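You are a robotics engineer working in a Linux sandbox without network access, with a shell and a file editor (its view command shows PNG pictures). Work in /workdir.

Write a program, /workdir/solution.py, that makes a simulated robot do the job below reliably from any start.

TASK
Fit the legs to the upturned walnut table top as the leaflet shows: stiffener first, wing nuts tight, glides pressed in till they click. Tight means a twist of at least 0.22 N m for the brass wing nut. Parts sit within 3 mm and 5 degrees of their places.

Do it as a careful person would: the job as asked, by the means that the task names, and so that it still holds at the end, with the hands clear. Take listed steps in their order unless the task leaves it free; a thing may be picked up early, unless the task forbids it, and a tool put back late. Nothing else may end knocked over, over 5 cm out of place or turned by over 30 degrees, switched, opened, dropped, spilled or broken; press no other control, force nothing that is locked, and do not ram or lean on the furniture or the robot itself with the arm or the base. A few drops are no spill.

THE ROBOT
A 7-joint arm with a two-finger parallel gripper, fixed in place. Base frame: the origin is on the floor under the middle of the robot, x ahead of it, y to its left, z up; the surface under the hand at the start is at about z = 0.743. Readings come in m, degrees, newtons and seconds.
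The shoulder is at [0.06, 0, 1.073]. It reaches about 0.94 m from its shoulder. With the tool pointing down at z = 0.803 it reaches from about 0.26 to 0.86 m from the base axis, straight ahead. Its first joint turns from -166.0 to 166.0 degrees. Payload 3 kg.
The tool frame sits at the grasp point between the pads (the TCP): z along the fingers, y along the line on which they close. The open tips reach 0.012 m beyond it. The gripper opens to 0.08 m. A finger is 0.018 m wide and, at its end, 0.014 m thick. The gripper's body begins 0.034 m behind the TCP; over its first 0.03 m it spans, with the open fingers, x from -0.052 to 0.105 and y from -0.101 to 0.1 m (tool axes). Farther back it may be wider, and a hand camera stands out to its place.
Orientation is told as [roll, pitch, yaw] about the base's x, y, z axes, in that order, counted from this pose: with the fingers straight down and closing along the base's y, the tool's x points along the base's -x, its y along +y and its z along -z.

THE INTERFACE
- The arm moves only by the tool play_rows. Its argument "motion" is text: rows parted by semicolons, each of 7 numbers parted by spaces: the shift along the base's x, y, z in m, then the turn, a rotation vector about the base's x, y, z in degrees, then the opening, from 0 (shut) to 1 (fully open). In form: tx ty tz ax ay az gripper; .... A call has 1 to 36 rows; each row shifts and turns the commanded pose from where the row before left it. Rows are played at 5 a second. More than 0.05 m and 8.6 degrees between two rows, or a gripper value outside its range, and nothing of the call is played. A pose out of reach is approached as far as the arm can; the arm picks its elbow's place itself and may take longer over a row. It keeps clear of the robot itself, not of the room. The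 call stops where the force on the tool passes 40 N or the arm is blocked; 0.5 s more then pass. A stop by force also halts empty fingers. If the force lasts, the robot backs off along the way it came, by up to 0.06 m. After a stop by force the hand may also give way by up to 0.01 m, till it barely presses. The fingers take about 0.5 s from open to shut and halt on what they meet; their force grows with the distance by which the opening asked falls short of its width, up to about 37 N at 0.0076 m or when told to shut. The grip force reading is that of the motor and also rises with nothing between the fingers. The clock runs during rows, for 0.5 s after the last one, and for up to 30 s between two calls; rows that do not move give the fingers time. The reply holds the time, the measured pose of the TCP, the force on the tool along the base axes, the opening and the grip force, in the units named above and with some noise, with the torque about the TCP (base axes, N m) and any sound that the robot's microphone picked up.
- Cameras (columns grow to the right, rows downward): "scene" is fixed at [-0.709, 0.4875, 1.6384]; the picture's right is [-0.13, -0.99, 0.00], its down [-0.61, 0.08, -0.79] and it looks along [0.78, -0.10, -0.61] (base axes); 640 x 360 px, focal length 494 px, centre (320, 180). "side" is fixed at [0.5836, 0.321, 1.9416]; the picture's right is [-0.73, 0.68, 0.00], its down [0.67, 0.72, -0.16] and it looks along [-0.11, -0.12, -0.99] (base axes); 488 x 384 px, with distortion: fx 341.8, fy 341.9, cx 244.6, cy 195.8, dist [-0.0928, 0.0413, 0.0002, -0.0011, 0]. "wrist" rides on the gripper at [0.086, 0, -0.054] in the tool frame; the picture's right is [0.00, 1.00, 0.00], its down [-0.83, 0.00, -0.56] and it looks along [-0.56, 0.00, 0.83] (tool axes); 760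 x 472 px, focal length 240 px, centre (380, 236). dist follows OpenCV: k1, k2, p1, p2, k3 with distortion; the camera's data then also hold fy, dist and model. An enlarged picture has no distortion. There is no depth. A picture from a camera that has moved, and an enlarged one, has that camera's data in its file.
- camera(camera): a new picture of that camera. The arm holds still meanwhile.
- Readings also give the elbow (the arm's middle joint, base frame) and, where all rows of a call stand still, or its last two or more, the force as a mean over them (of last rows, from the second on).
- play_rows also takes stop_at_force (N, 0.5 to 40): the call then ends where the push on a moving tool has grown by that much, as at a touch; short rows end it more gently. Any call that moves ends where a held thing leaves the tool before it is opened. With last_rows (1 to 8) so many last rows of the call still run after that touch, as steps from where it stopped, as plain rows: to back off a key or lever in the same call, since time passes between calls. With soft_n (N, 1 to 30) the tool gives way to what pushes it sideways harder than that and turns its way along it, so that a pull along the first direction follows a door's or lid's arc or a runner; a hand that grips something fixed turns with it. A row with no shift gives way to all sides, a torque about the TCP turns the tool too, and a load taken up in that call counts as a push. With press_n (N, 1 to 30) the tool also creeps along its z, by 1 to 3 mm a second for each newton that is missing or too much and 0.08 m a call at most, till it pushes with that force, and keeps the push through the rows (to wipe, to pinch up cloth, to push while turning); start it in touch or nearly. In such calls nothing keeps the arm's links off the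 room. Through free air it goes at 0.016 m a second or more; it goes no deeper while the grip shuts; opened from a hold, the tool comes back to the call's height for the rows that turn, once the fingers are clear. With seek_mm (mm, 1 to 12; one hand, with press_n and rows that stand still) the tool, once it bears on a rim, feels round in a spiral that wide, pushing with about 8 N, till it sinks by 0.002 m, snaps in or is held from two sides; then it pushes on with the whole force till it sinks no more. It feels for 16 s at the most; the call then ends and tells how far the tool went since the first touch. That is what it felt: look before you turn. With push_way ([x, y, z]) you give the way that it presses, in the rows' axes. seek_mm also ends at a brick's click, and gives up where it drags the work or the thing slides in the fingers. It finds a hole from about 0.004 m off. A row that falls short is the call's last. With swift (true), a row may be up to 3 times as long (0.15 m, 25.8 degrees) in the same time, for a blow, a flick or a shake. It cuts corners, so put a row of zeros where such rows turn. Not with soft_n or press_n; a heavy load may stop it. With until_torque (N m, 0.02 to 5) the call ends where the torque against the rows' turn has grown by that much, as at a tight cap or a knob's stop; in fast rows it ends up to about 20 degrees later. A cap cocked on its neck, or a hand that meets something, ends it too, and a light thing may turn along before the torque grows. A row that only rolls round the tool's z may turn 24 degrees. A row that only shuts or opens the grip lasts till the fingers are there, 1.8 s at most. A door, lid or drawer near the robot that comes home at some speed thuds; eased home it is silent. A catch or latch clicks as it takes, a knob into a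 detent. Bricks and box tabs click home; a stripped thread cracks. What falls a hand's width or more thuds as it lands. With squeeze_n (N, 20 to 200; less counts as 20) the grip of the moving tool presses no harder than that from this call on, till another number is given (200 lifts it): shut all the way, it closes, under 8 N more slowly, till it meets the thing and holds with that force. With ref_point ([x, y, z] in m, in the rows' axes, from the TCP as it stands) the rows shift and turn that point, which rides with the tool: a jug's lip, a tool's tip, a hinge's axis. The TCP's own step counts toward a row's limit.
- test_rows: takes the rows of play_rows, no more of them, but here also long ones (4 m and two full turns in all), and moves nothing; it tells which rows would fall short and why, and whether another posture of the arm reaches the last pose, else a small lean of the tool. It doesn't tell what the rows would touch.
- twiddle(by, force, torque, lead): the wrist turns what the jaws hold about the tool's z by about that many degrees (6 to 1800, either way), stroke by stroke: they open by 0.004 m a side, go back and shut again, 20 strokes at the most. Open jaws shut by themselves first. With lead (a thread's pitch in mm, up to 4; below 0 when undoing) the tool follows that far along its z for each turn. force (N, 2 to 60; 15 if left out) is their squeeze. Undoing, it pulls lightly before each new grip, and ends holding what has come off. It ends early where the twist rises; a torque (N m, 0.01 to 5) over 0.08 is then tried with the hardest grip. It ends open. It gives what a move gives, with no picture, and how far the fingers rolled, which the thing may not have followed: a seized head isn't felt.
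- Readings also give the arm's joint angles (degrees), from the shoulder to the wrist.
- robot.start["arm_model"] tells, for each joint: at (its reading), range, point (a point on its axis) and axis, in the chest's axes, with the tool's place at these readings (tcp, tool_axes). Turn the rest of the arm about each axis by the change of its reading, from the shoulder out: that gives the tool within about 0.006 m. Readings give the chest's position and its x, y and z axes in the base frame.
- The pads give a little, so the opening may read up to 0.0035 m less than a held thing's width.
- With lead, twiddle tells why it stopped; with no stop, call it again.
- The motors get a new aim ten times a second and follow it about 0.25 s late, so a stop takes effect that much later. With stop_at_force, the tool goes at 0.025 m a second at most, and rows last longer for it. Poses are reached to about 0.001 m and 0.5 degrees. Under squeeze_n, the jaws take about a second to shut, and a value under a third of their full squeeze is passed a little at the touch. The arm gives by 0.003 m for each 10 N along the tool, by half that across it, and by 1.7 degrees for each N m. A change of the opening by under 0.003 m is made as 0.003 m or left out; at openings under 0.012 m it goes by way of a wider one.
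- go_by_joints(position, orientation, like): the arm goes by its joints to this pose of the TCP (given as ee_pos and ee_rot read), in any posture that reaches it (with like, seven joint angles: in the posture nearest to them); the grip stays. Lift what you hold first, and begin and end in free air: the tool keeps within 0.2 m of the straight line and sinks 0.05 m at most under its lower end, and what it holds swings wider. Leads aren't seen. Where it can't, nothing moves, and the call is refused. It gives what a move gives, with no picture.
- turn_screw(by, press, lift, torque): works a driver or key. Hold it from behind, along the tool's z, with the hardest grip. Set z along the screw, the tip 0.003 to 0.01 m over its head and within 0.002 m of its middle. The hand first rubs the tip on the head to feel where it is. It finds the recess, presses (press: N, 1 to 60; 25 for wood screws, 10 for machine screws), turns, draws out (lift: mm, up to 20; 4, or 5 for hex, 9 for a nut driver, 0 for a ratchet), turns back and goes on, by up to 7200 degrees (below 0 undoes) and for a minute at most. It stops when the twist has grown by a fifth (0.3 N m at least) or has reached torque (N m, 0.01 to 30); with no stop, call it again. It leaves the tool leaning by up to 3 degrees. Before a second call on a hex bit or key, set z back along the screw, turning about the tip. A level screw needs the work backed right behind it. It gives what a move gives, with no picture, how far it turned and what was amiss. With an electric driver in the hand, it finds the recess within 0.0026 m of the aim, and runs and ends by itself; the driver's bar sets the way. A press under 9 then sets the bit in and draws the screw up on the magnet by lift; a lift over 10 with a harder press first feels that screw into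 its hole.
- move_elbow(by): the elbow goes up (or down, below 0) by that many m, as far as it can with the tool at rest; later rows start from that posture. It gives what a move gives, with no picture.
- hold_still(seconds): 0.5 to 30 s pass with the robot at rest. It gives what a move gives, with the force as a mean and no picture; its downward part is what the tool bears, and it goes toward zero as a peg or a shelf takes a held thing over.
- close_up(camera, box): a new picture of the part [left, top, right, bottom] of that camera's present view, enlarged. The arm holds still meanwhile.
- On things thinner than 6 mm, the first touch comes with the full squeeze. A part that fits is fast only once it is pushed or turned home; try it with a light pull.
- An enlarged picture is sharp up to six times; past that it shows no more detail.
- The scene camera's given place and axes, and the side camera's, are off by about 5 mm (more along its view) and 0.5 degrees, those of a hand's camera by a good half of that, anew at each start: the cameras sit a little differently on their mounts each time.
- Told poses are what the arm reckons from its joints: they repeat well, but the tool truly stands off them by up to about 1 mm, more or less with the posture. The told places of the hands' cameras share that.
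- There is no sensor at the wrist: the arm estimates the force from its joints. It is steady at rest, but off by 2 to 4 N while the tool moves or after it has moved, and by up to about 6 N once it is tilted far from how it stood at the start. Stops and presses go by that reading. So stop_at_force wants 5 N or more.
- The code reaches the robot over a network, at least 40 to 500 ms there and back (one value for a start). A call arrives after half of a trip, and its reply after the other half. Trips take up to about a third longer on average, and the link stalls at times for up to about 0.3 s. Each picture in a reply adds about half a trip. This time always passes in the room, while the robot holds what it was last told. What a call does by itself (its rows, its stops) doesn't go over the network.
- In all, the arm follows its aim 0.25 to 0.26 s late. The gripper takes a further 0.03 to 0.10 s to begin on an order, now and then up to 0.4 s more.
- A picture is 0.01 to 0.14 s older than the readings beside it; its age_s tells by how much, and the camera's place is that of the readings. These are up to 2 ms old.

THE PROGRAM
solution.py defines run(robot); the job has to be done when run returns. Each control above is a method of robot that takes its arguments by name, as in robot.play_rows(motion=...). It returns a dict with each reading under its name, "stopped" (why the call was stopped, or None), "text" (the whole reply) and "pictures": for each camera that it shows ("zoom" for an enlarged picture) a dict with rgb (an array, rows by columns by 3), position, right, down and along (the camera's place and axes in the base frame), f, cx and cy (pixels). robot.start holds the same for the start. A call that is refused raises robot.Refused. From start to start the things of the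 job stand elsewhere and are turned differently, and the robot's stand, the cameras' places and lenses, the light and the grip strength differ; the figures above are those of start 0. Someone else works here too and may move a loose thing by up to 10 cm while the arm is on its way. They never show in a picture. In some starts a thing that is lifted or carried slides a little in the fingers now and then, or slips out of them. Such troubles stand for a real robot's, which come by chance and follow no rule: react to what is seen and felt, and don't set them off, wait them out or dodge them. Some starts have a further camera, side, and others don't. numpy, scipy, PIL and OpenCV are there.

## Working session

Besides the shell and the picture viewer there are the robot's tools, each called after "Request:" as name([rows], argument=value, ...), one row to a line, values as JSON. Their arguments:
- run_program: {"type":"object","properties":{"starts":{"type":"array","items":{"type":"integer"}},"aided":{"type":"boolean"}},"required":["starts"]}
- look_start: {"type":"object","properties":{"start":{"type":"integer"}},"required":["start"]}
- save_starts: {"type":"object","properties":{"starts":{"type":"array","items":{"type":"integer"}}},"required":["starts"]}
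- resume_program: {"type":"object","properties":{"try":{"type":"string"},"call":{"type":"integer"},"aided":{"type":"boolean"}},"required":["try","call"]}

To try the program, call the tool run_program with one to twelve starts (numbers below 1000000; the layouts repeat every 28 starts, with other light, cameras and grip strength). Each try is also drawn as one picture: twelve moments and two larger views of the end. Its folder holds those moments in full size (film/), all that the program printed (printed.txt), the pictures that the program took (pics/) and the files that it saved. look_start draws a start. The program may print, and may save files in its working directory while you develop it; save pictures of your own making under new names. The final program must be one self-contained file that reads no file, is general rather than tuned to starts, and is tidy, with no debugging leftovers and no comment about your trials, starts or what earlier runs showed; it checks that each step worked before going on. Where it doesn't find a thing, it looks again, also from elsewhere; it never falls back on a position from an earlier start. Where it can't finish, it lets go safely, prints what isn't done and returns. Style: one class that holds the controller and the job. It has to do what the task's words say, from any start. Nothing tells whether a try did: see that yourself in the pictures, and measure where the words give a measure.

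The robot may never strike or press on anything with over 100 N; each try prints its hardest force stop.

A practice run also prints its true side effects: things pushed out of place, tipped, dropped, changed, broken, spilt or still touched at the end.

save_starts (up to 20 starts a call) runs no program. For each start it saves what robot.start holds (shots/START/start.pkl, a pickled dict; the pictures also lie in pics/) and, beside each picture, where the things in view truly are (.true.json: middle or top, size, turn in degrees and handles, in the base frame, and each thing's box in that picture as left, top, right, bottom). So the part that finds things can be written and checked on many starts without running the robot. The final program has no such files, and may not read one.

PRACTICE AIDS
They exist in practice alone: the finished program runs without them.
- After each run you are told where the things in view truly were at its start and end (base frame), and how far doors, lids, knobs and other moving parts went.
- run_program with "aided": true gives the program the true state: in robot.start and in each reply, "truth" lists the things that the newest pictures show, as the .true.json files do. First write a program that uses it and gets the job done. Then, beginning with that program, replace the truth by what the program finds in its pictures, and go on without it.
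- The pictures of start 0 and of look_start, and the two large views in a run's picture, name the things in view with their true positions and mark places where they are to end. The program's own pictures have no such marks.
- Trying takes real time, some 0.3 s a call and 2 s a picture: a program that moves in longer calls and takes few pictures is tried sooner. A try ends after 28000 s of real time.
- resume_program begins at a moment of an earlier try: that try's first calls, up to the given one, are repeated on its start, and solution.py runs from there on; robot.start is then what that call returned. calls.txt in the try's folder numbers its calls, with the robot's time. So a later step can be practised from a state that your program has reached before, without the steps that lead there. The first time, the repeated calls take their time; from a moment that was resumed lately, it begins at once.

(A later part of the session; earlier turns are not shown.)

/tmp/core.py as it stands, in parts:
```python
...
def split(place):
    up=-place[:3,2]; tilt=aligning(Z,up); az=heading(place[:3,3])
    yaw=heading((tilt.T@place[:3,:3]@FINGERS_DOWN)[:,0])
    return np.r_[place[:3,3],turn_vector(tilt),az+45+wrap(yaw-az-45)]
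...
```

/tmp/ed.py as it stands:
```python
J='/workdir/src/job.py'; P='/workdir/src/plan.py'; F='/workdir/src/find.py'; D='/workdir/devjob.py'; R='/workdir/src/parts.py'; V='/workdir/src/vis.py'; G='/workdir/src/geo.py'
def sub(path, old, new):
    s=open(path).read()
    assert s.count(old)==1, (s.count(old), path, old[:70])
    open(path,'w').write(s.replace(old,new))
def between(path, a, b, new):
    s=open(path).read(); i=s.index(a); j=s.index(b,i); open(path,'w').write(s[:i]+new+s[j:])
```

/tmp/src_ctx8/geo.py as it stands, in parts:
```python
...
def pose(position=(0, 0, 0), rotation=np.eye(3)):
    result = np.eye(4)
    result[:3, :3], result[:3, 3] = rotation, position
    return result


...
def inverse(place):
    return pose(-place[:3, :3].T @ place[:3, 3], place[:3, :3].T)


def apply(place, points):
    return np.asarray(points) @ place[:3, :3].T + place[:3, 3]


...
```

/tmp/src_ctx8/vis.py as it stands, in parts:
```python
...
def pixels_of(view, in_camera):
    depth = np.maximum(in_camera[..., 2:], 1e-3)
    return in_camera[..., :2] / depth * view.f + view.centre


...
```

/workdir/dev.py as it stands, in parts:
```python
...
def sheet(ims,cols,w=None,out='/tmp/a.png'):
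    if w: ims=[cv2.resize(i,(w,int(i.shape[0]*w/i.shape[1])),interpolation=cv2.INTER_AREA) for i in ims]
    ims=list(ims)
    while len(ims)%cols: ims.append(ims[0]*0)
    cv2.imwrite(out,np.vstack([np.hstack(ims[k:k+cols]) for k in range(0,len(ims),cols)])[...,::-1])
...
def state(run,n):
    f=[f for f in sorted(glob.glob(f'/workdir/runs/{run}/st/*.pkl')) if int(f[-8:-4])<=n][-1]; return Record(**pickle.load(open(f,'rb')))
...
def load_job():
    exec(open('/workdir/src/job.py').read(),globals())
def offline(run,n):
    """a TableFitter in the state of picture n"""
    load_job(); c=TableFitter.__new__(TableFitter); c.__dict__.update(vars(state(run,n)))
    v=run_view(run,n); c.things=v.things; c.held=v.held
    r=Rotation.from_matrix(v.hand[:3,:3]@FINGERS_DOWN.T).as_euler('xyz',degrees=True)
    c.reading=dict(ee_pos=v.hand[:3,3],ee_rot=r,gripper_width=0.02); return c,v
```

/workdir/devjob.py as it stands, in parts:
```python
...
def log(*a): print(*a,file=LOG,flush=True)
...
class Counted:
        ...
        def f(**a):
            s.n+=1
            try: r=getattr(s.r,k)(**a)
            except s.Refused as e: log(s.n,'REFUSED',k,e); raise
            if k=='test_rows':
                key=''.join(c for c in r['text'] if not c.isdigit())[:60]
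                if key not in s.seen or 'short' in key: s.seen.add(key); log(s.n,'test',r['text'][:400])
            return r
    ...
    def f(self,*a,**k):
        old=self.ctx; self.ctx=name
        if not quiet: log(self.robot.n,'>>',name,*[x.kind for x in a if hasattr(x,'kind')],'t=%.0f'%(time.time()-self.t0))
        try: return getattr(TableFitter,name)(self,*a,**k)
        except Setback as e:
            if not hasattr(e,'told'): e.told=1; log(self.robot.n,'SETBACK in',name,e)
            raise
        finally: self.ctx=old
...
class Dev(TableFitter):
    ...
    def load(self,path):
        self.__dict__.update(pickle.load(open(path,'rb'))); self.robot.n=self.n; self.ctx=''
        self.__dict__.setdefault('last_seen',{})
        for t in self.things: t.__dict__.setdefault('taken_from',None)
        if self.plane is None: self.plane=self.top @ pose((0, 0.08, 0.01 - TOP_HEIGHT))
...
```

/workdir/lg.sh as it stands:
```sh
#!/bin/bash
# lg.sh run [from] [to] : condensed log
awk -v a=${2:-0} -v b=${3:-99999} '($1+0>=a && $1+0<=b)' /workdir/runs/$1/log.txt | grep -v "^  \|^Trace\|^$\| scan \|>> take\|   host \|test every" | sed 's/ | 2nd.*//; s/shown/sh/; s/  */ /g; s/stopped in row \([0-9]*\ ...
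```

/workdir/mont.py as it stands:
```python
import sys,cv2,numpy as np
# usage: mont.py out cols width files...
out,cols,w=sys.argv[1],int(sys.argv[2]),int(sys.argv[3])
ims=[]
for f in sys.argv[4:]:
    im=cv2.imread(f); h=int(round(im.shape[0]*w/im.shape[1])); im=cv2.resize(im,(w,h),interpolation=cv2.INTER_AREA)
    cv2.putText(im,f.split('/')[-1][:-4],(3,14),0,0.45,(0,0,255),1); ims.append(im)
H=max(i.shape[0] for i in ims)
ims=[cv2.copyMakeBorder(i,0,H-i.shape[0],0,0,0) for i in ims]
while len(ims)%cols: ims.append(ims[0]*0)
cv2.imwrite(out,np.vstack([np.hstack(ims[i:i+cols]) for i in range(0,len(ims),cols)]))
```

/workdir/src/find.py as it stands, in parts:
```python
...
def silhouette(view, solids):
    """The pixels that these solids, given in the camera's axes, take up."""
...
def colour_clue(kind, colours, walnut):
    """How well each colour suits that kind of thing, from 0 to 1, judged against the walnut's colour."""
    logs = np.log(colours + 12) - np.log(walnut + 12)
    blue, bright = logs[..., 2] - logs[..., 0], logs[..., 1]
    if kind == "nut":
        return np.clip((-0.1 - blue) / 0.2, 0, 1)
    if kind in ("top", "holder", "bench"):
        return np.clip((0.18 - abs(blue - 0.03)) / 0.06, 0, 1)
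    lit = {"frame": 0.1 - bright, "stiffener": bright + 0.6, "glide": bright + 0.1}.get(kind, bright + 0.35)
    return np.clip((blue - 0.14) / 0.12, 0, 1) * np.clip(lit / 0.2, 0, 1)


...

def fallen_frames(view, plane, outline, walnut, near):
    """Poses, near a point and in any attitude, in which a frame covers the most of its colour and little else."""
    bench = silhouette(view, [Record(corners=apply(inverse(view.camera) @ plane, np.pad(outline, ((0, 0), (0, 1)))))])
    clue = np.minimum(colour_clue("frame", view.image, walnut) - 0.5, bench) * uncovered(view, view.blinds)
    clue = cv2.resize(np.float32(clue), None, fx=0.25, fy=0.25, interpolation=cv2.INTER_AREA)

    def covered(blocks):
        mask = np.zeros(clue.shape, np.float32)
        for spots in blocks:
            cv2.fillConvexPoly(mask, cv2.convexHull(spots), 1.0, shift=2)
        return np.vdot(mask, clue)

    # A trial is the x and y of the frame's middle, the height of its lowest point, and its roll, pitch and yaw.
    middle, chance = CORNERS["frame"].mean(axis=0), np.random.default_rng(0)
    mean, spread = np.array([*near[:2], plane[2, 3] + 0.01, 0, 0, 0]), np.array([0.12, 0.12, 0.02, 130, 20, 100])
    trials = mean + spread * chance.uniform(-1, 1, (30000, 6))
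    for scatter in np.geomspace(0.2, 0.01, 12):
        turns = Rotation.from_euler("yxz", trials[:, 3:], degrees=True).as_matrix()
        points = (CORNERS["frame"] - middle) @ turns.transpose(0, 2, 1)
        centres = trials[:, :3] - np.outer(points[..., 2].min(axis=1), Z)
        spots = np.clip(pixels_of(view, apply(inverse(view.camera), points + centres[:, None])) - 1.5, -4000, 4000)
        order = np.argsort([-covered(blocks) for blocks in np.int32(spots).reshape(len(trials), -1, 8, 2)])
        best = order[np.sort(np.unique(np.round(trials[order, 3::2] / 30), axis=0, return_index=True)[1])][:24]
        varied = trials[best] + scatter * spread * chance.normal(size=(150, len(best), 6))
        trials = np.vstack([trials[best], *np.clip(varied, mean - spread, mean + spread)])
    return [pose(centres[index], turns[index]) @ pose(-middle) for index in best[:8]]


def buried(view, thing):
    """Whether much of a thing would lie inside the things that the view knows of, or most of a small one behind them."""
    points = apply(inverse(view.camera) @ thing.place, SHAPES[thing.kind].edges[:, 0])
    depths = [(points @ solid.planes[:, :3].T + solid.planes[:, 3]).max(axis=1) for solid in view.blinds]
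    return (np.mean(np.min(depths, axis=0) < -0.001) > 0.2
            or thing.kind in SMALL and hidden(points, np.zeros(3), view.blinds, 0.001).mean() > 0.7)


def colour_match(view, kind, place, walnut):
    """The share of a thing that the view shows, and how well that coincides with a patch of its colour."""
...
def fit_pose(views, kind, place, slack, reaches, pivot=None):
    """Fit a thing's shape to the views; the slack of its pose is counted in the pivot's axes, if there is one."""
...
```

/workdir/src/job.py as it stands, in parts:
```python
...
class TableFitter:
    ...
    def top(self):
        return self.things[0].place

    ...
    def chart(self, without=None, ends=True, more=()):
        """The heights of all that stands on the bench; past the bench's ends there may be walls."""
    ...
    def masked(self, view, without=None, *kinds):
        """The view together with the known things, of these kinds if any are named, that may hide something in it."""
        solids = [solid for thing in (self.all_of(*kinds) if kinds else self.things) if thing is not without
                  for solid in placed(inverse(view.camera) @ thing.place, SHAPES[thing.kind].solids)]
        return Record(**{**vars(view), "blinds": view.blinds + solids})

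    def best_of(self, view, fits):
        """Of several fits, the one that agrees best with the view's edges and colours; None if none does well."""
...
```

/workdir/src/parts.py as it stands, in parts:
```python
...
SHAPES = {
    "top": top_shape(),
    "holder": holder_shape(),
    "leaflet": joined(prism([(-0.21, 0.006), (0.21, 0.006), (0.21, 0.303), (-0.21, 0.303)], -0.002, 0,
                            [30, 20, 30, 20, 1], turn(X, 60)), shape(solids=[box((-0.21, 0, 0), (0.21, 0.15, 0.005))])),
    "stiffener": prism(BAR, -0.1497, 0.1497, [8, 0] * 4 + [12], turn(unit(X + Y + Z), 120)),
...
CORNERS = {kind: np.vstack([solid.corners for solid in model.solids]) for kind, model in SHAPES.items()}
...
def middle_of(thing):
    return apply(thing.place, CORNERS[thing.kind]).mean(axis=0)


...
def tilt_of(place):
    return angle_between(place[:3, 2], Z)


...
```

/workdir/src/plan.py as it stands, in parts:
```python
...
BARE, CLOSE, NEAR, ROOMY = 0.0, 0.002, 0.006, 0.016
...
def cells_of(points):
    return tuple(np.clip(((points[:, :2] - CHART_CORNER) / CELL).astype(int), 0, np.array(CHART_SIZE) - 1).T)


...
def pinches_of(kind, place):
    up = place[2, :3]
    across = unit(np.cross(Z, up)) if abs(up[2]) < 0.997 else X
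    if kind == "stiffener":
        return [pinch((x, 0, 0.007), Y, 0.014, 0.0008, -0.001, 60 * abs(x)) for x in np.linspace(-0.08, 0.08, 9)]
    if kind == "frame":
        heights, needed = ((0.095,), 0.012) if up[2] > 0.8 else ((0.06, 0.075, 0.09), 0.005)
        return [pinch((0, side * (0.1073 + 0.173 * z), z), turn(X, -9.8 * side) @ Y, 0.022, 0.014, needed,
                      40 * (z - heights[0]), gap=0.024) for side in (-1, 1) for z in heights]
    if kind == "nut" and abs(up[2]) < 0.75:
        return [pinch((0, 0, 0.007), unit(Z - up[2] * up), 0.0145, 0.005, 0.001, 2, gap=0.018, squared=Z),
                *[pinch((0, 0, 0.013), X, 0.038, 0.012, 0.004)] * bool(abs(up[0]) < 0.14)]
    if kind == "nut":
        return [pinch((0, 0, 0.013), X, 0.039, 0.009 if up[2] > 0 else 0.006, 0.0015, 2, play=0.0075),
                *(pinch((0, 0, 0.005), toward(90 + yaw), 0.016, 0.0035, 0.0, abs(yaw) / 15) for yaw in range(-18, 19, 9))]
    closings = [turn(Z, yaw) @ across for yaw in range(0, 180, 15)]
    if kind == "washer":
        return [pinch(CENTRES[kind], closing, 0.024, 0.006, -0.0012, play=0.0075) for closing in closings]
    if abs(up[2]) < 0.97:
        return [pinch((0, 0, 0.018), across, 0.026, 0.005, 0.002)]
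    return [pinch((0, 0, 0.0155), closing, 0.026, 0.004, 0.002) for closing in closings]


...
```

View /tmp/a.png

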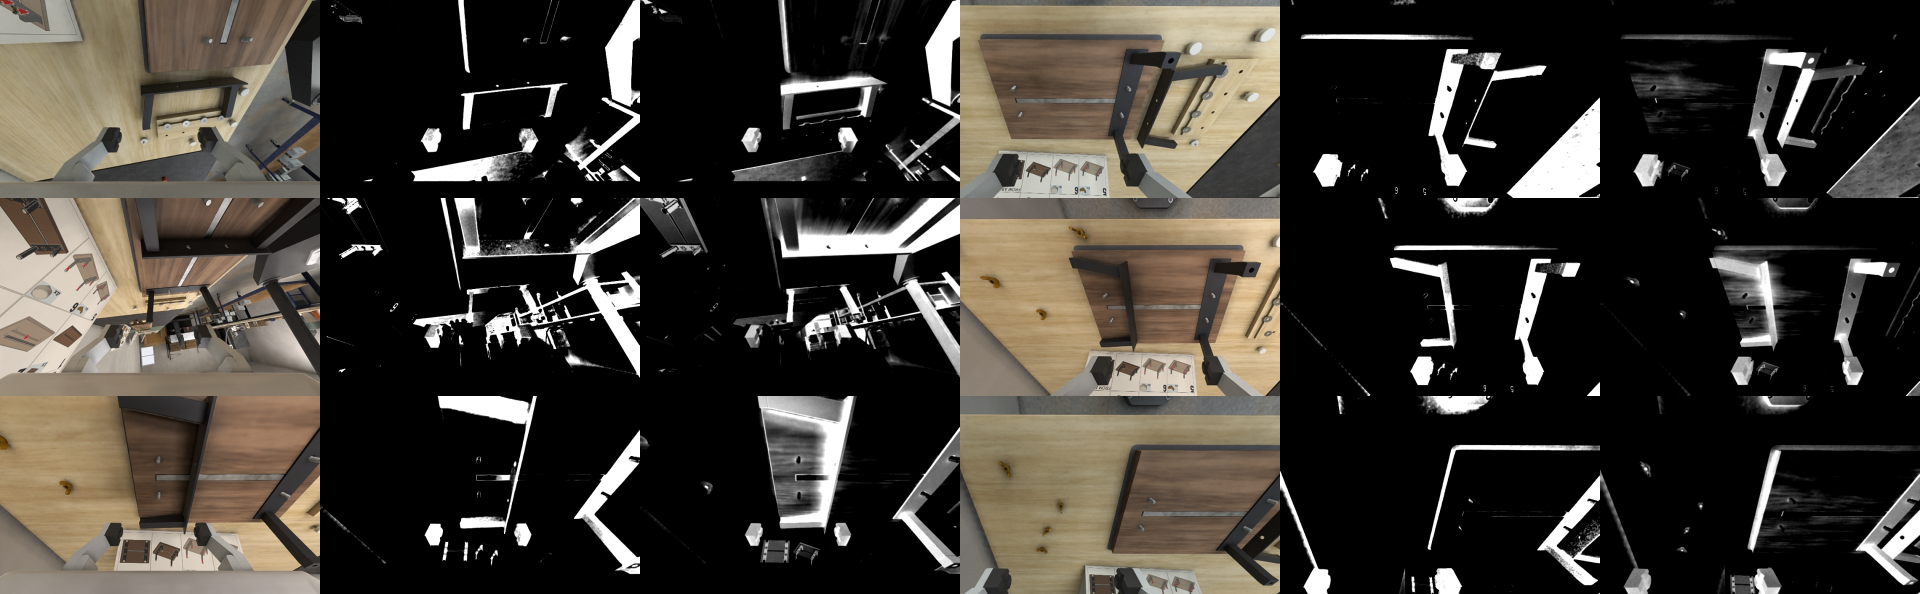

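```bash
cd /workdir && cat > /tmp/t5.py <<'E'
exec(open('/workdir/dev.py').read())
ims=[]
for run,n,pts in (('055_start5',108,[(470,208),(400,215),(353,280),(600,50),(470,240)]),('055_start5',164,[(490,260),(520,170),(550,165),(420,250)]),('055_start7',212,[(480,115),(470,60),(400,80)]),('055_start7',233,[(445,150),(400,150),(420,60),(380,30),(370,280),(330,200)]),('055_start7',238,[(395,250),(360,200),(380,230)])):
    c,v=offline(run,n)
    logs=np.log(v.image+12)-np.log(c.walnut+12)
    print(run,n,[(p,'b %.2f l %.2f'%(logs[p[1],p[0],2]-logs[p[1],p[0],0],logs[p[1],p[0],1])) for p in pts])
    blue,bright=logs[...,2]-logs[...,0],logs[...,1]
    new=np.clip((blue-0.14-0.13*np.minimum(0,bright+0.3))/0.12,0,1)*np.clip((0.1-bright)/0.2,0,1)
    new2=np.clip((blue-0.14-0.25*np.minimum(0,bright+0.4))/0.12,0,1)*np.clip((0.1-bright)/0.2,0,1)
    ims+= [v.rgb, np.uint8(np.dstack([new]*3)*255), np.uint8(np.dstack([new2]*3)*255)]
sheet(ims,6,320,'/tmp/a.png')
E
python /tmp/t5.py
```

```text
055_start5 108 [((470, 208), 'b 0.14 l -0.76'), ((400, 215), 'b 0.11 l -0.87'), ((353, 280), 'b 0.42 l -0.20'), ((600, 50), 'b 0.03 l 0.09'), ((470, 240), 'b 0.11 l 0.77')]
055_start5 164 [((490, 260), 'b 0.02 l 0.75'), ((520, 170), 'b 0.19 l -0.11'), ((550, 165), 'b 0.17 l -0.04'), ((420, 250), 'b 0.01 l 0.07')]
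055_start7 212 [((480, 115), 'b 0.20 l -1.17'), ((470, 60), 'b 0.07 l -0.05'), ((400, 80), 'b 0.09 l -0.41')]
055_start7 233 [((445, 150), 'b -0.01 l -0.98'), ((400, 150), 'b 0.03 l -0.29'), ((420, 60), 'b -0.05 l -0.85'), ((380, 30), 'b 0.40 l -0.48'), ((370, 280), 'b 0.03 l -0.22'), ((330, 200), 'b -0.03 l -0.07')]
055_start7 238 [((395, 250), 'b 0.31 l -0.62'), ((360, 200), 'b -0.02 l -0.22'), ((380, 230), 'b -0.02 l -0.56')]
```

View /tmp/a.png

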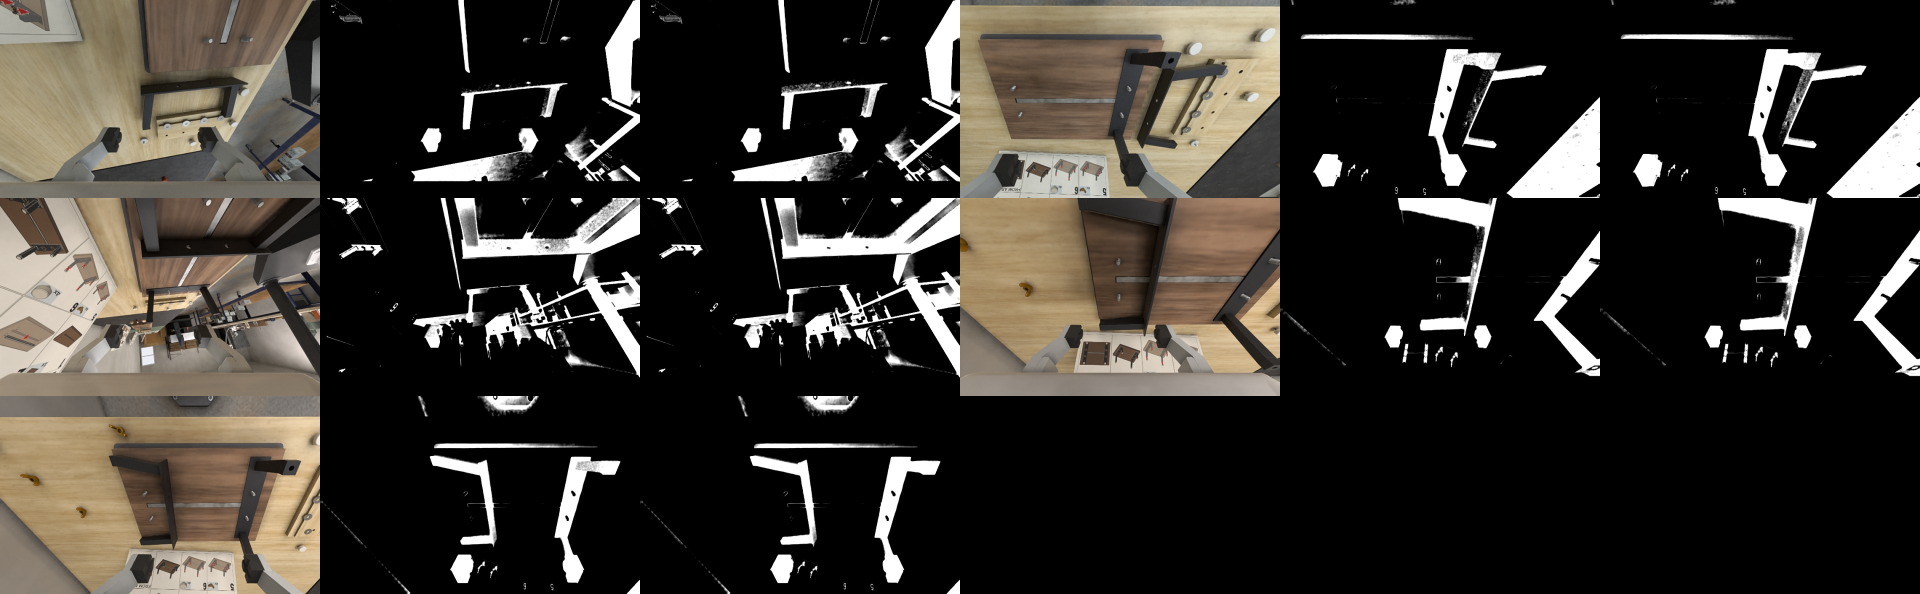

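```bash
cd /workdir && for s in 0 2 9 12; do echo == $s; W=150 ./lg.sh 055_start$s 95 999 | grep -v ">>\|misfit\|unwind\|check_top\|lower off" | cut -c1-118 | head -42; done
```

```text
== 0
98 rf stiffener OK [ -0.3 105.1 0.2] yaw -180 tilt 0.0 sup 0.83 sh 1.00 ovl 0.72
105 shut pos [512.1 343.2 789.2] F [-2.35 1.15 0.14] Tz -0.17 w 0.0139 
110 cc stiffener OK slip [-0. -0.05 0. -0. 0. 0.12] sup 0.95 sh 0.53 ovl 0.95
114 cc stiffener OK slip [-0. 0.02 0. 0. -0. -0.08] sup 0.99 sh 0.53 ovl 0.94
120 rf stiffener OK [ -0.6 -0.1 -13.9] yaw 180 tilt 0.0 sup 0.94 sh 1.00 ovl 0.72
120 MOVE frame [-274.8 -31.5 -31.1] yaw -0 tilt 0.0 seat lean 10 cost 2.8 w 0.022 [0. 0.12 0.1 ]
124 rf glide OK [-363.4 -179.6 -30.9] yaw 45 tilt 0.4 sup 0.82 sh 1.00 ovl 0.41
127 rf frame OK [-274.5 -32. -30.8] yaw -0 tilt 0.1 sup 0.94 sh 0.83 ovl 0.76
134 shut pos [309.2 526.8 833.4] F [-1.03 0.13 -0.3 ] Tz -0.11 w 0.0216 
137 INJECT frame [-254.9 -24.7 28.3] yaw 0 tilt 0.2
137 forget frame [-254.9 -24.7 28.3] yaw 0 tilt 0.2
138 SETBACK in line_up injected
145 MOVE frame [-254.1 -19.6 -30.8] yaw -0 tilt 0.1 seat lean 10 cost 2.8 w 0.022 [0. 0.12 0.1 ]
149 rf glide OK [-363.6 -179.4 -30.9] yaw 45 tilt 0.4 sup 0.81 sh 1.00 ovl 0.40
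152 rf frame OK [-254.2 -19.7 -30.7] yaw 0 tilt 0.1 sup 0.92 sh 0.83 ovl 0.70
160 shut pos [332.5 521.8 832.7] F [-1.34 -0.62 -0.09] Tz 0.14 w 0.0216 
166 cc frame OK slip [ 0.1 -0.76 0.17 0.36 0.06 0.16] sup 1.01 sh 0.71 ovl 0.74
172 cc frame OK slip [ 0.08 0.08 -0.17 -0. -0.18 -0.04] sup 1.01 sh 0.65 ovl 0.76
176 rf frame OK [-145.3 -1.1 0.4] yaw 0 tilt 0.2 sup 0.91 sh 0.90 ovl 0.72
176 MOVE frame [280.9 19.7 -31.1] yaw 177 tilt 0.0 seat lean 14 cost 3.3 w 0.022 [0. 0.12 0.1 ]
182 rf frame OK [280.2 19.3 -30.9] yaw 177 tilt 0.1 sup 0.90 sh 0.79 ovl 0.75
191 shut pos [558.6 0.6 834.7] F [-0.83 0.77 0.32] Tz -0.07 w 0.0216 
195 INJECT frame [158.5 -1.8 74.5] yaw 180 tilt 33.4
195 forget frame [158.5 -1.8 74.5] yaw 180 tilt 33.4
196 SETBACK in line_up injected
206 MOVE frame [107.1 -4.5 20.4] yaw 62 tilt 88.3 STAGE lean 20 cost 8.5 w 0.022 [ 0. -0.12 0.06]
212 rf frame OK [111.6 -3.9 25.1] yaw -176 tilt 96.3 sup 0.85 sh 0.71 ovl 0.89
215 rf frame OK [111.4 -3.7 25. ] yaw -176 tilt 96.5 sup 0.91 sh 0.72 ovl 0.86
224 shut pos [365. 155.9 786.5] F [-1.11 0.31 -0.02] Tz -0.27 w 0.0216 
230 cc frame OK slip [ 0.06 -0.95 1.81 0.41 0.96 0.3 ] sup 0.95 sh 0.54 ovl 0.90
237 rf frame OK [103.7 1.3 0.3] yaw -4 tilt 0.1 sup 0.96 sh 0.77 ovl 0.92
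237 MOVE frame [103.7 1.3 0.3] yaw -4 tilt 0.1 seat lean 10 cost 3.3 w 0.022 [0. 0.12 0.1 ]
243 rf frame OK [103.1 1.2 0.4] yaw -4 tilt 0.1 sup 0.95 sh 0.83 ovl 0.80
252 shut pos [605.3 278.1 864.3] F [-2.54 0.94 -0.83] Tz -0.02 w 0.0216 
258 cc frame OK slip [ 0.21 -0.69 0.31 0.36 0.05 0.02] sup 1.02 sh 0.72 ovl 0.81
263 cc frame OK slip [ 0.2 0.06 -0.19 -0.06 0.01 -0.07] sup 0.99 sh 0.65 ovl 0.79
267 rf frame OK [144.8 -0.7 0.3] yaw 0 tilt 0.1 sup 0.89 sh 0.90 ovl 0.76
== 2
95 SETBACK in line_up injected
102 MOVE frame [-187.1 3.4 0.3] yaw 179 tilt 0.1 seat lean 10 cost 2.8 w 0.022 [ 0. -0.12 0.1 ]
108 rf frame OK [-187.5 3.6 0.2] yaw 179 tilt 0.0 sup 0.94 sh 0.82 ovl 0.67
115 shut pos [627.1 165.9 864.8] F [ 0.12 -0.05 0.36] Tz 0.15 w 0.0215 
121 cc frame OK slip [ 0.47 -1.13 0.33 0.52 0.15 0.02] sup 1.00 sh 0.74 ovl 0.71
126 cc frame OK slip [ 0.17 -0.11 -0.07 0.05 -0.12 -0.08] sup 1.01 sh 0.67 ovl 0.70
130 rf frame OK [-145.9 -0.9 0.3] yaw -180 tilt 0.1 sup 0.93 sh 0.89 ovl 0.73
130 MOVE frame [274. -48.8 -31.1] yaw 1 tilt 0.1 seat lean 10 cost 2.7 w 0.022 [0. 0.12 0.1 ]
136 rf frame OK [273.3 -48.2 -30.8] yaw 1 tilt 0.1 sup 0.92 sh 0.82 ovl 0.75
143 shut pos [ 575.2 -290.9 833.6] F [-1.35 0.38 0.56] Tz 0.19 w 0.0215 
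147 INJECT frame [136.2 -24.3 73.4] yaw 0 tilt 34.0
147 forget frame [136.2 -24.3 73.4] yaw 0 tilt 34.0
148 SETBACK in line_up injected
158 MOVE frame [235.1 29.5 -8.4] yaw -179 tilt 17.9 seat lean 11 cost 3.3 w 0.022 [0. 0.12 0.1 ]
162 rf nut NO [296. 125.9 -18.9] yaw -88 tilt 120.6 sup 0.30 sh 1.00 ovl 0.00
162 forget nut [281.5 114.1 -30.6] yaw -179 tilt 0.7
163 rf frame NO [ 73.1 163.6 117.4] yaw 2 tilt 129.2 sup 0.47 sh 0.14 ovl 0.52
163 forget frame [235.1 29.5 -8.4] yaw -179 tilt 17.9
166 SETBACK in take a part is no longer where it was
212 rf frame NO [150. 201.1 45.1] yaw -104 tilt 81.9 sup 0.47 sh 0.47 ovl 0.58
212 forget frame [193.9 195.9 64. ] yaw 42 tilt 76.1
219 MOVE frame [180.1 -18.9 27.5] yaw -179 tilt 108.2 STAGE lean 41 cost 11.1 w 0.022 [ 0. -0.12 0.06]
228 rf frame NO [175.9 -18.3 27.5] yaw -180 tilt 108.1 sup 0.45 sh 0.74 ovl 0.48
228 forget frame [180.1 -18.9 27.5] yaw -179 tilt 108.2
228 SETBACK in take a part is no longer where it was
266 rf frame NO [ 308.1 -255.5 -7.3] yaw 4 tilt 71.2 sup 0.27 sh 0.73 ovl 0.25
266 forget frame [ 308.1 -254.9 -7.3] yaw 5 tilt 71.2
286 MOVE frame [179.1 -19.5 23.4] yaw -180 tilt 105.2 STAGE lean 41 cost 10.4 w 0.022 [0. 0.12 0.07]
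290 rf frame OK [176.8 -19.9 23.7] yaw -180 tilt 105.1 sup 0.68 sh 0.70 ovl 0.35
294 rf frame OK [177.8 -19.8 24.5] yaw -179 tilt 105.0 sup 0.89 sh 0.72 ovl 0.49
301 shut pos [ 598.6 -257.4 779.5] F [ 0.2 -0.92 -0.94] Tz -0.14 w 0.0215 
307 cc frame OK slip [-0.26 -0.54 0.28 0.64 -0.1 0.1 ] sup 0.97 sh 0.53 ovl 0.94
314 rf frame OK [106.7 -3. 0.1] yaw -5 tilt 0.2 sup 0.94 sh 0.68 ovl 0.83
317 MOVE frame [106.7 -3. 0.1] yaw -5 tilt 0.2 seat lean 10 cost 2.9 w 0.022 [0. 0.12 0.1 ]
323 rf frame OK [106.5 -3. 0.3] yaw -5 tilt 0.0 sup 0.93 sh 0.81 ovl 0.76
330 shut pos [ 620.7 -136.9 864. ] F [0.08 0.28 0.16] Tz 0.16 w 0.0215 
336 cc frame OK slip [ 0.65 -1.27 0.57 0.58 0.15 -0.02] sup 1.03 sh 0.73 ovl 0.73
342 cc frame OK slip [ 0.15 -0.24 0.05 0.11 -0.02 -0. ] sup 1.02 sh 0.65 ovl 0.70
346 rf frame OK [144.2 -1. 0.3] yaw -0 tilt 0.1 sup 0.92 sh 0.89 ovl 0.76
== 9
99 shut pos [ 590.7 -309.4 759.9] F [-0.59 1.84 0.24] Tz -0.07 w 0.0138 
104 cc stiffener OK slip [ 0. 0.06 0. 0. -0. 0.05] sup 0.86 sh 0.40 ovl 0.88
108 cc stiffener OK slip [-0. 0.01 -0. -0. 0. -0. ] sup 0.95 sh 0.40 ovl 0.86
114 rf stiffener OK [ -0.3 0.1 -14.1] yaw 180 tilt 0.0 sup 0.91 sh 1.00 ovl 0.69
114 MOVE frame [-262.7 0.8 -31.2] yaw -2 tilt 0.0 seat lean 10 cost 2.8 w 0.022 [0. 0.12 0.1 ]
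118 rf glide NO [-372.9 -168. -30.3] yaw 90 tilt 0.2 sup 0.62 sh 1.00 ovl 0.37
118 forget glide [-373.5 -167.9 -30.7] yaw 90 tilt 0.3
122 SETBACK in take a part is no longer where it was
184 MOVE frame [-262.7 0.8 -31.2] yaw -2 tilt 0.0 seat lean 10 cost 2.8 w 0.022 [0. 0.12 0.1 ]
188 rf glide NO [-373.8 -169.2 -30.7] yaw 90 tilt 0.4 sup 0.60 sh 1.00 ovl 0.37
188 forget glide [-373.2 -168.1 -30.9] yaw 90 tilt 0.3
195 rf frame OK [-262.3 -0.1 -31. ] yaw -2 tilt 0.1 sup 0.97 sh 0.83 ovl 0.67
202 shut pos [724.1 287.5 833.4] F [-1.29 -0.53 -0.36] Tz 0.02 w 0.0216 
205 INJECT frame [-185.6 1.2 42.3] yaw -0 tilt 0.1
205 forget frame [-185.6 1.2 42.3] yaw -0 tilt 0.1
206 SETBACK in line_up injected
210 rf glide OK [-272.3 -173.1 -30.9] yaw 90 tilt 0.5 sup 0.68 sh 1.00 ovl 0.42
268 MOVE frame [-186.1 2.7 0.3] yaw -0 tilt 0.2 seat lean 10 cost 2.8 w 0.022 [0. 0.12 0.1 ]
277 rf frame OK [-186.1 3.2 0.2] yaw -0 tilt 0.1 sup 0.95 sh 0.84 ovl 0.72
284 shut pos [727.4 214.8 865.2] F [-0.03 0.43 0.13] Tz 0.1 w 0.0216 
290 cc frame OK slip [ 0.13 -0.99 0.55 0.56 0.04 0.14] sup 1.01 sh 0.72 ovl 0.73
295 cc frame OK slip [ 0.08 -0.14 -0.06 0.08 -0.17 -0.05] sup 1.01 sh 0.65 ovl 0.70
299 rf frame OK [-145.8 -1.3 0. ] yaw -0 tilt 0.2 sup 0.90 sh 0.91 ovl 0.74
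299 MOVE frame [270.1 60. -31.1] yaw 176 tilt 0.1 seat lean 14 cost 3.2 w 0.022 [0. 0.12 0.1 ]
308 rf frame OK [269.3 59.5 -30.9] yaw 176 tilt 0.1 sup 0.89 sh 0.80 ovl 0.71
315 shut pos [ 536.6 -231.2 834.8] F [-0.87 0.41 1.64] Tz 0.17 w 0.0216 
319 INJECT frame [128.9 28.9 73.9] yaw 178 tilt 33.8
319 forget frame [128.9 28.9 73.9] yaw 178 tilt 33.8
320 SETBACK in line_up injected
345 rf frame OK [191.1 26. 15. ] yaw 177 tilt 106.4 sup 0.66 sh 1.00 ovl 0.58
382 MOVE frame [191.1 26. 15. ] yaw 177 tilt 106.4 STAGE lean 41 cost 13.2 w 0.022 [ 0. -0.12 0.09]
389 rf frame OK [191.1 26.5 15. ] yaw 177 tilt 106.4 sup 0.84 sh 0.60 ovl 0.63
396 shut pos [ 498.8 -243. 760. ] F [-1.25 2.48 0.35] Tz -0.01 w 0.0216 
402 cc frame NO slip [-0.47 0.31 -0.42 -0.22 -0.02 0.09] sup 0.29 sh 0.49 ovl 0.19
403 STOP pos [477. -99.1 881.7] F [-1.8 -0.4 -5.1] Tz 0.39 w 0.0216 stopped in row 16: the force on the tool changed b
407 rf frame NO [39.1 23.4 38.1] yaw 171 tilt 91.3 sup 0.45 sh 0.39 ovl 0.82
407 forget frame [102.4 1.4 25.2] yaw 1 tilt 16.2
407 SETBACK in set_down the part hasn't stayed where it was set down
469 MOVE frame [192. -2.3 23.3] yaw -4 tilt 111.8 STAGE lean 41 cost 11.9 w 0.022 [ 0. -0.12 0.07]
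476 rf frame OK [191.6 -2.1 23.3] yaw -4 tilt 111.8 sup 1.00 sh 0.59 ovl 0.92
484 shut pos [ 714.3 -242.2 766.5] F [0.55 0.63 1.48] Tz 0.03 w 0.0216 
490 cc frame OK slip [-3.12 0.8 9.7 -0.39 -5.89 0.31] sup 1.07 sh 0.41 ovl 0.93
== 12
98 cc stiffener OK slip [ 0. -0.08 0. -0. -0. -0.03] sup 0.94 sh 0.42 ovl 0.80
105 cc stiffener OK slip [-0. -0.02 -0. -0. 0. -0.01] sup 0.95 sh 0.42 ovl 0.72
111 rf stiffener OK [ 0.2 0.2 -14.2] yaw 180 tilt 0.0 sup 0.95 sh 1.00 ovl 0.69
114 MOVE frame [-260.9 -38.5 -31.2] yaw 0 tilt 0.0 seat lean 10 cost 2.8 w 0.022 [0. 0.12 0.1 ]
120 rf frame OK [-260.4 -38.5 -30.9] yaw 0 tilt 0.1 sup 0.98 sh 0.85 ovl 0.53
128 shut pos [585.5 341.5 833.7] F [-0.15 2.73 1.05] Tz -0.1 w 0.0218 
131 INJECT frame [-244.1 -29.2 28.3] yaw 0 tilt 0.3
131 forget frame [-244.1 -29.2 28.3] yaw 0 tilt 0.3
132 SETBACK in line_up injected
142 MOVE frame [-243.4 -22.7 -31.1] yaw 0 tilt 0.1 seat lean 10 cost 2.8 w 0.022 [0. 0.12 0.1 ]
148 rf frame OK [-243.8 -22.4 -30.9] yaw 0 tilt 0.0 sup 0.96 sh 0.85 ovl 0.56
155 shut pos [601.8 324.6 833.2] F [-0.37 3.26 0.53] Tz 0.16 w 0.0218 
161 cc frame OK slip [-0.03 -2.28 1.83 1.09 -0.14 0.14] sup 1.02 sh 0.71 ovl 0.72
166 cc frame OK slip [ 0.08 -0.22 0.05 0.13 -0.03 -0. ] sup 1.04 sh 0.64 ovl 0.61
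170 rf frame OK [-145.5 -1.1 0.3] yaw -0 tilt 0.1 sup 0.95 sh 0.93 ovl 0.59
170 MOVE frame [268.1 -1. -30.9] yaw 2 tilt 0.1 seat lean 10 cost 2.6 w 0.022 [0. 0.12 0.1 ]
176 rf frame OK [268.3 -0.5 -30.5] yaw 2 tilt 0.1 sup 0.95 sh 0.85 ovl 0.73
183 shut pos [ 624.1 -183.3 833.6] F [0.18 2.97 0.65] Tz 0.01 w 0.0218 
187 INJECT frame [75.9 -0.7 74.7] yaw 0 tilt 34.0
187 forget frame [75.9 -0.7 74.7] yaw 0 tilt 34.0
188 SETBACK in line_up injected
200 rf frame OK [98.7 4.6 25. ] yaw 166 tilt 102.8 sup 0.76 sh 0.89 ovl 0.81
203 MOVE nut [196.2 207.4 -30.6] yaw -109 tilt 0.5 STAGE lean 10 cost 4.7 w 0.016 [0. 0. 0.01]
209 rf nut OK [196.4 207.9 -30.6] yaw -108 tilt 0.6 sup 0.97 sh 1.00 ovl 0.92
219 shut pos [ 707.7 -115.8 755.1] F [-0.14 1.2 0.68] Tz -0.01 w 0.015 
223 cc nut OK slip [ 0.35 -0.04 -0.45 -0.09 0.29 -0.39] sup 0.84 sh 1.00 ovl 0.94
230 rf nut OK [-0.3 39.3 0.2] yaw 150 tilt 0.5 sup 0.92 sh 1.00 ovl 0.93
230 MOVE frame [98.7 4.6 25. ] yaw 166 tilt 102.8 STAGE lean 34 cost 6.5 w 0.022 [0. 0.12 0.06]
236 rf frame NO [-221.9 -218.6 -31.2] yaw 162 tilt 0.0 sup 0.50 sh 0.59 ovl 0.42
236 forget frame [98.7 4.6 25. ] yaw 166 tilt 102.8
236 SETBACK in take a part is no longer where it was
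240 rf nut NO [-3. 31.5 0.4] yaw 101 tilt 0.2 sup 0.25 sh 1.00 ovl 0.00
240 forget nut [-0.3 39.3 0.2] yaw 150 tilt 0.5
252 rf frame OK [98.7 4.1 25. ] yaw 162 tilt 102.4 sup 0.74 sh 0.90 ovl 0.82
256 MOVE frame [98.7 4.1 25. ] yaw 162 tilt 102.4 STAGE lean 34 cost 6.3 w 0.022 [0. 0.12 0.06]
262 rf frame NO [-242.4 -187.7 -31.3] yaw 162 tilt 0.0 sup 0.57 sh 0.44 ovl 0.40
262 forget frame [98.7 4.1 25. ] yaw 162 tilt 102.4
262 SETBACK in take a part is no longer where it was
266 rf nut NO [ 3.5 40.4 -0.1] yaw 148 tilt 0.7 sup 0.18 sh 1.00 ovl 0.00
266 forget nut [ 0. 39.6 0.1] yaw 149 tilt 0.4
276 rf frame OK [101.4 4.5 22.7] yaw -4 tilt 97.6 sup 0.88 sh 0.66 ovl 0.72
277 MOVE frame [101.4 4.5 22.7] yaw -4 tilt 97.6 STAGE lean 27 cost 6.3 w 0.022 [ 0. -0.12 0.06]
```

```bash
cd /workdir && cat > /tmp/ff_set.py <<'E'
exec(open('/workdir/dev.py').read())
load_job()
def all_views(run):
    out={}
    with open(f'/workdir/runs/{run}/views.pkl','rb') as f:
        try:
            while True: d=pickle.load(f); out[d['n']]=d
        except EOFError: return out
SET=[]
for run,a,b,tn in (('055_start0',196,216,230),('055_start2',148,295,307),('055_start9',320,390,402),('055_start9',408,477,490),('055_start12',188,281,None),('055_start7',100,165,179),('055_start7',208,275,0),('055_start5',103,300,0)):
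    V=all_views(run); calls={int(l.split()[0]):l.split()[-1] for l in open(f'/workdir/runs/{run}/calls.txt')}
    truth=None
    if tn is None:
        tn=[n for n in V if n>283 and any(t.kind=='frame' and t.taken_from is not None and tilt_of(t.taken_from)>60 for t in V[n]['things'])][0]
    if tn: truth=[t.taken_from for t in V[tn]['things'] if t.kind=='frame' and t.taken_from is not None and tilt_of(t.taken_from)>60][0]
    ns=[n for n in V if a<n<=b and calls[n]=='camera']
    print(run,a,b,truth is not None,ns)
    SET.append((run,ns,truth,a))
pickle.dump(SET,open('/tmp/ffset.pkl','wb'))
E
python /tmp/ff_set.py; grep INJECT runs/055_start7/log.txt; python mont.py /tmp/m.jpg 3 500 runs/055_start9/dbg/0118_* runs/055_start9/dbg/0402_* runs/055_start7/dbg/0179_*
```

```text
055_start0 196 216 True [199, 206, 209]
055_start2 148 295 True [151, 155, 161, 169, 172, 175, 181, 185, 190, 193, 196, 199, 205, 211, 216, 222, 231, 242, 245, 248, 252, 256, 259, 262, 265, 274, 280, 283, 289]
055_start9 320 390 True [323, 331, 334, 337, 344, 348, 354, 359, 364, 370, 376, 379, 386]
055_start9 408 477 True [410, 419, 422, 426, 433, 436, 442, 445, 448, 454, 460, 463, 472]
055_start12 188 281 True [191, 197, 206, 233, 239, 249, 255, 259, 265, 272, 275, 280]
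055_start7 100 165 True [103, 113, 119, 126, 133, 161]
055_start7 208 275 False [211, 215, 218, 224, 230, 236, 242, 246, 249, 253, 256, 260, 263, 267, 270, 274]
055_start5 103 300 False [106, 112, 115, 150, 154, 157, 163, 169, 178, 185, 191, 197, 203, 210, 216, 222, 228, 234, 243, 249, 255, 261, 267, 274, 280, 286, 292, 298]
99 INJECT frame [-232.7    6.6   29. ] yaw 1 tilt 0.1
207 INJECT frame [52.2  0.6 74.1] yaw -0 tilt 33.7
```

View /tmp/m.jpg

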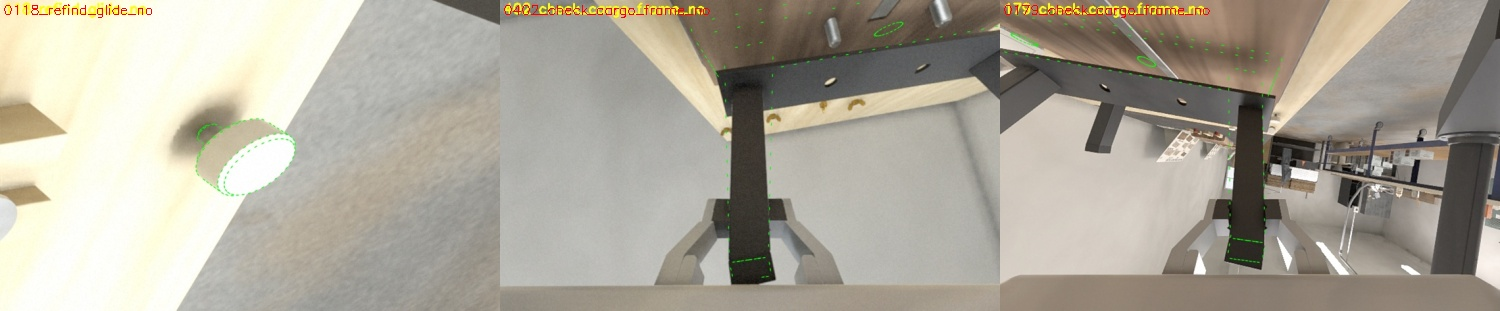

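```bash
cd /workdir && cp -r src /tmp/src_ctx9 && cat > /tmp/e1.py <<'E'
exec(open('/tmp/ed.py').read())
sub(F,'''    lit = {"frame": 0.1 - bright, "stiffener": bright + 0.6, "glide": bright + 0.1}.get(kind, bright + 0.35)
''','''    if kind == "frame":
        blue = blue + 0.3 * np.maximum(0, -0.35 - bright)
    lit = {"frame": 0.1 - bright, "stiffener": bright + 0.6, "glide": bright + 0.1}.get(kind, bright + 0.35)
''')
between(F,'def fallen_frames','def buried','''def fallen_frames(view, chart, bench, walnut, near):
    """Poses near a point, in any attitude, in which a frame that rests on the charted things covers the most
    of its colour within the bench's outline, and little else."""
    clue = np.minimum(colour_clue("frame", view.image, walnut) - 0.5, silhouette(view, [bench]))
    clue = cv2.resize(np.float32(clue * (silhouette(view, view.blinds) ^ 1)), None, fx=0.4, fy=0.4,
                      interpolation=cv2.INTER_AREA)
    middle, chance = CORNERS["frame"].mean(axis=0), np.random.default_rng(0)
    points = np.vstack([CORNERS["frame"], SHAPES["frame"].edges[::6, 0]]) - middle

    def covered(blocks):
        mask = np.zeros(clue.shape, np.float32)
        for spots in blocks:
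            cv2.fillConvexPoly(mask, cv2.convexHull(spots), 1.0, shift=2)
        return np.vdot(mask, clue)

    # A trial is the x and y of the frame's middle, and its roll, pitch and yaw.
    spread = np.array([0.16, 0.16, 125, 8, 90])
    trials = np.r_[near[:2], 0, 0, 0] + spread * chance.uniform(-1, 1, (30000, 5))
    for scatter in np.geomspace(0.02, 0.002, 12):
        turns = Rotation.from_euler("yxz", trials[:, 2:], degrees=True).as_matrix()
        centres = trials[:, :3] * (1, 1, 0)
        lying = points @ turns.transpose(0, 2, 1) + centres[:, None]
        under = chart.heights[BARE][cells_of(lying.reshape(-1, 3))].reshape(len(trials), -1)
        centres[:, 2] = (under - lying[..., 2]).max(axis=1)
        corners = lying[:, :len(CORNERS["frame"])] + centres[:, None] * Z
        spots = np.clip(1.6 * pixels_of(view, apply(inverse(view.camera), corners)) - 0.7, -4000, 4000)
        scores = np.array([covered(blocks) for blocks in np.int32(spots).reshape(len(trials), -1, 8, 2)])
        order = np.argsort(-scores * np.exp(-LAM * centres[:, 2]))
        best = order[np.sort(np.unique(np.round(trials[order, 2::2] / 30), axis=0, return_index=True)[1])][:24]
        varied = trials[best] + scatter * np.array([1, 1, 800, 250, 400]) * chance.normal(size=(100, len(best), 5))
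        trials = np.vstack([trials[best], *varied])
    return [pose(centres[index], turns[index]) @ pose(-middle) for index in best[:8]]


''')
E
python /tmp/e1.py
cat > /tmp/ff.py <<'E'
exec(open('/workdir/dev.py').read())
import sys
LAM=float(sys.argv[1]); part=int(sys.argv[2])
SET=pickle.load(open('/tmp/ffset.pkl','rb'))
def err(a,b):
    A=apply(a,CORNERS['frame']); B=apply(b,CORNERS['frame'])
    return np.linalg.norm(A[:,None]-B,axis=2).min(1).max()*1e3
k=0
for run,ns,truth,a in SET:
    if truth is None: truth=pickle.load(open('/tmp/truth_%s.pkl'%run,'rb')) if os.path.exists('/tmp/truth_%s.pkl'%run) else None
    good=state(run,a-3); cnt=0
    for n in ns:
        c,v=offline(run,n)
        near=middle_of(Record(kind='frame',place=truth)) if truth is not None else {'055_start7':np.array([.467,.316,0]),'055_start5':np.array([.292,.544,0])}[run]
        c.things=[t for t in c.things if t.kind!='frame' or (tilt_of(t.place)<3 and np.linalg.norm(middle_of(t)[:2]-near[:2])>0.06 and abs(t.place[2,3]-c.top[2,3]+0.031*(abs(apply(inverse(c.top),t.place[:3,3])[0])>0.2))<0.004)]
        c.cargo=None
        if truth is not None:
            sh=colour_match(c.masked(v),'frame',truth,c.walnut).shown
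            if sh<0.6: continue
        elif n not in (106,112,157,163,215,230,236,242): continue
        cnt+=1
        if cnt>4: break
        k+=1
        if k%2!=part: continue
        t0=time.time(); view=c.masked(v,None,'frame','leaflet')
        bench=Record(corners=apply(inverse(v.camera)@c.plane,np.pad(c.outline,((0,0),(0,1)))))
        G=fallen_frames(view,c.chart(ends=False),bench,c.walnut,near+np.array([0.06,-0.05,0])); t1=time.time()
        view=c.masked(v)
        Fs=[fit_pose([view],'frame',g,(0.004,0.004,0.004,5,5,6),(8,6,4,3,2,2)) for g in G]
        b=c.best_of(view,Fs)
        if truth is None:
            print(run,n,[(round(tilt_of(f.place)),round(f.support,2)) for f in Fs[:4]],b and b.support)
            if b and b.support>0.8 and not os.path.exists('/tmp/truth_%s.pkl'%run): pickle.dump(b.place,open('/tmp/truth_%s.pkl'%run,'wb'))
        else: print(run,n,'sh %.2f'%sh,'guess',[round(err(g,truth)) for g in G[:5]],'best',b and '%.0fmm sup %.2f'%(err(b.place,truth),b.support),'true sup %.2f'%fit_pose([view],'frame',truth,(0.001,0.001,0.001,1,1,1),(3,2,2)).support,'%.0fs'%(t1-t0),flush=True)
E
(python /tmp/ff.py 0 0 > /tmp/o0 2>&1 & python /tmp/ff.py 0 1 > /tmp/o1 2>&1; wait); sort /tmp/o0 /tmp/o1
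```

```text
055_start0 199 sh 1.00 guess [8, 13, 22, 55, 24] best 1mm sup 0.82 true sup 0.82 2s
055_start0 206 sh 1.00 guess [11, 17, 14, 50, 45] best 3mm sup 0.72 true sup 0.71 2s
055_start0 209 sh 0.82 guess [4, 14, 41, 78, 48] best 1mm sup 0.81 true sup 0.82 2s
055_start12 197 sh 1.00 guess [4, 7, 10, 17, 120] best 3mm sup 0.85 true sup 0.84 2s
055_start12 233 sh 0.73 guess [14, 22, 31, 36, 63] best 11mm sup 0.61 true sup 0.77 2s
055_start12 239 sh 0.76 guess [27, 30, 35, 46, 74] best 27mm sup 0.60 true sup 0.83 2s
055_start12 249 sh 1.00 guess [4, 8, 16, 11, 100] best 3mm sup 0.84 true sup 0.85 2s
055_start2 155 sh 1.00 guess [10, 6, 3, 4, 78] best 2mm sup 0.77 true sup 0.78 2s
055_start2 161 sh 1.00 guess [6, 19, 7, 5, 76] best 2mm sup 0.84 true sup 0.84 2s
055_start2 169 sh 1.00 guess [20, 16, 8, 15, 73] best 2mm sup 0.84 true sup 0.83 2s
055_start2 172 sh 1.00 guess [4, 8, 7, 7, 79] best 2mm sup 0.77 true sup 0.76 2s
055_start5 106 [(80, 0.25), (75, 0.28), (73, 0.28), (77, 0.23)] None
055_start5 112 [(87, 0.73), (87, 0.72), (82, 0.6), (81, 0.54)] 0.7321038842201233
055_start5 157 [(87, 0.73), (87, 0.73), (81, 0.55), (86, 0.71)] 0.7304635047912598
055_start5 163 [(87, 0.7), (87, 0.71), (82, 0.53), (86, 0.7)] 0.7101869583129883
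055_start7 103 sh 1.00 guess [349, 338, 324, 264, 337] best None true sup 0.90 2s
055_start7 113 sh 1.00 guess [13, 14, 11, 16, 181] best 4mm sup 0.77 true sup 0.79 2s
055_start7 119 sh 1.00 guess [16, 8, 11, 18, 393] best 4mm sup 0.79 true sup 0.79 2s
055_start7 126 sh 1.00 guess [13, 12, 38, 17, 18] best 2mm sup 0.83 true sup 0.83 2s
055_start7 215 [(96, 0.8), (97, 0.8), (100, 0.72), (100, 0.72)] 0.799039363861084
055_start7 230 [(96, 0.79), (96, 0.79), (100, 0.7), (100, 0.7)] 0.793988823890686
055_start7 236 [(97, 0.79), (97, 0.78), (100, 0.7), (101, 0.68)] 0.7868814468383789
055_start7 242 [(96, 0.79), (96, 0.79), (101, 0.7), (101, 0.7)] 0.7874388098716736
055_start9 331 sh 1.00 guess [11, 12, 13, 17, 115] best 9mm sup 0.77 true sup 0.46 2s
055_start9 334 sh 1.00 guess [10, 9, 12, 15, 109] best 9mm sup 0.76 true sup 0.47 2s
055_start9 344 sh 1.00 guess [15, 16, 14, 20, 65] best 9mm sup 0.61 true sup 0.58 2s
055_start9 359 sh 0.99 guess [34, 48, 63, 61, 10] best 9mm sup 0.92 true sup 0.55 2s
055_start9 410 sh 0.94 guess [3, 5, 15, 17, 142] best 1mm sup 0.83 true sup 0.82 2s
055_start9 419 sh 1.00 guess [4, 3, 17, 15, 99] best 2mm sup 0.77 true sup 0.76 2s
055_start9 422 sh 1.00 guess [4, 5, 15, 15, 104] best 1mm sup 0.76 true sup 0.75 2s
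055_start9 433 sh 1.00 guess [20, 18, 19, 14, 49] best 1mm sup 0.73 true sup 0.72 2s
```

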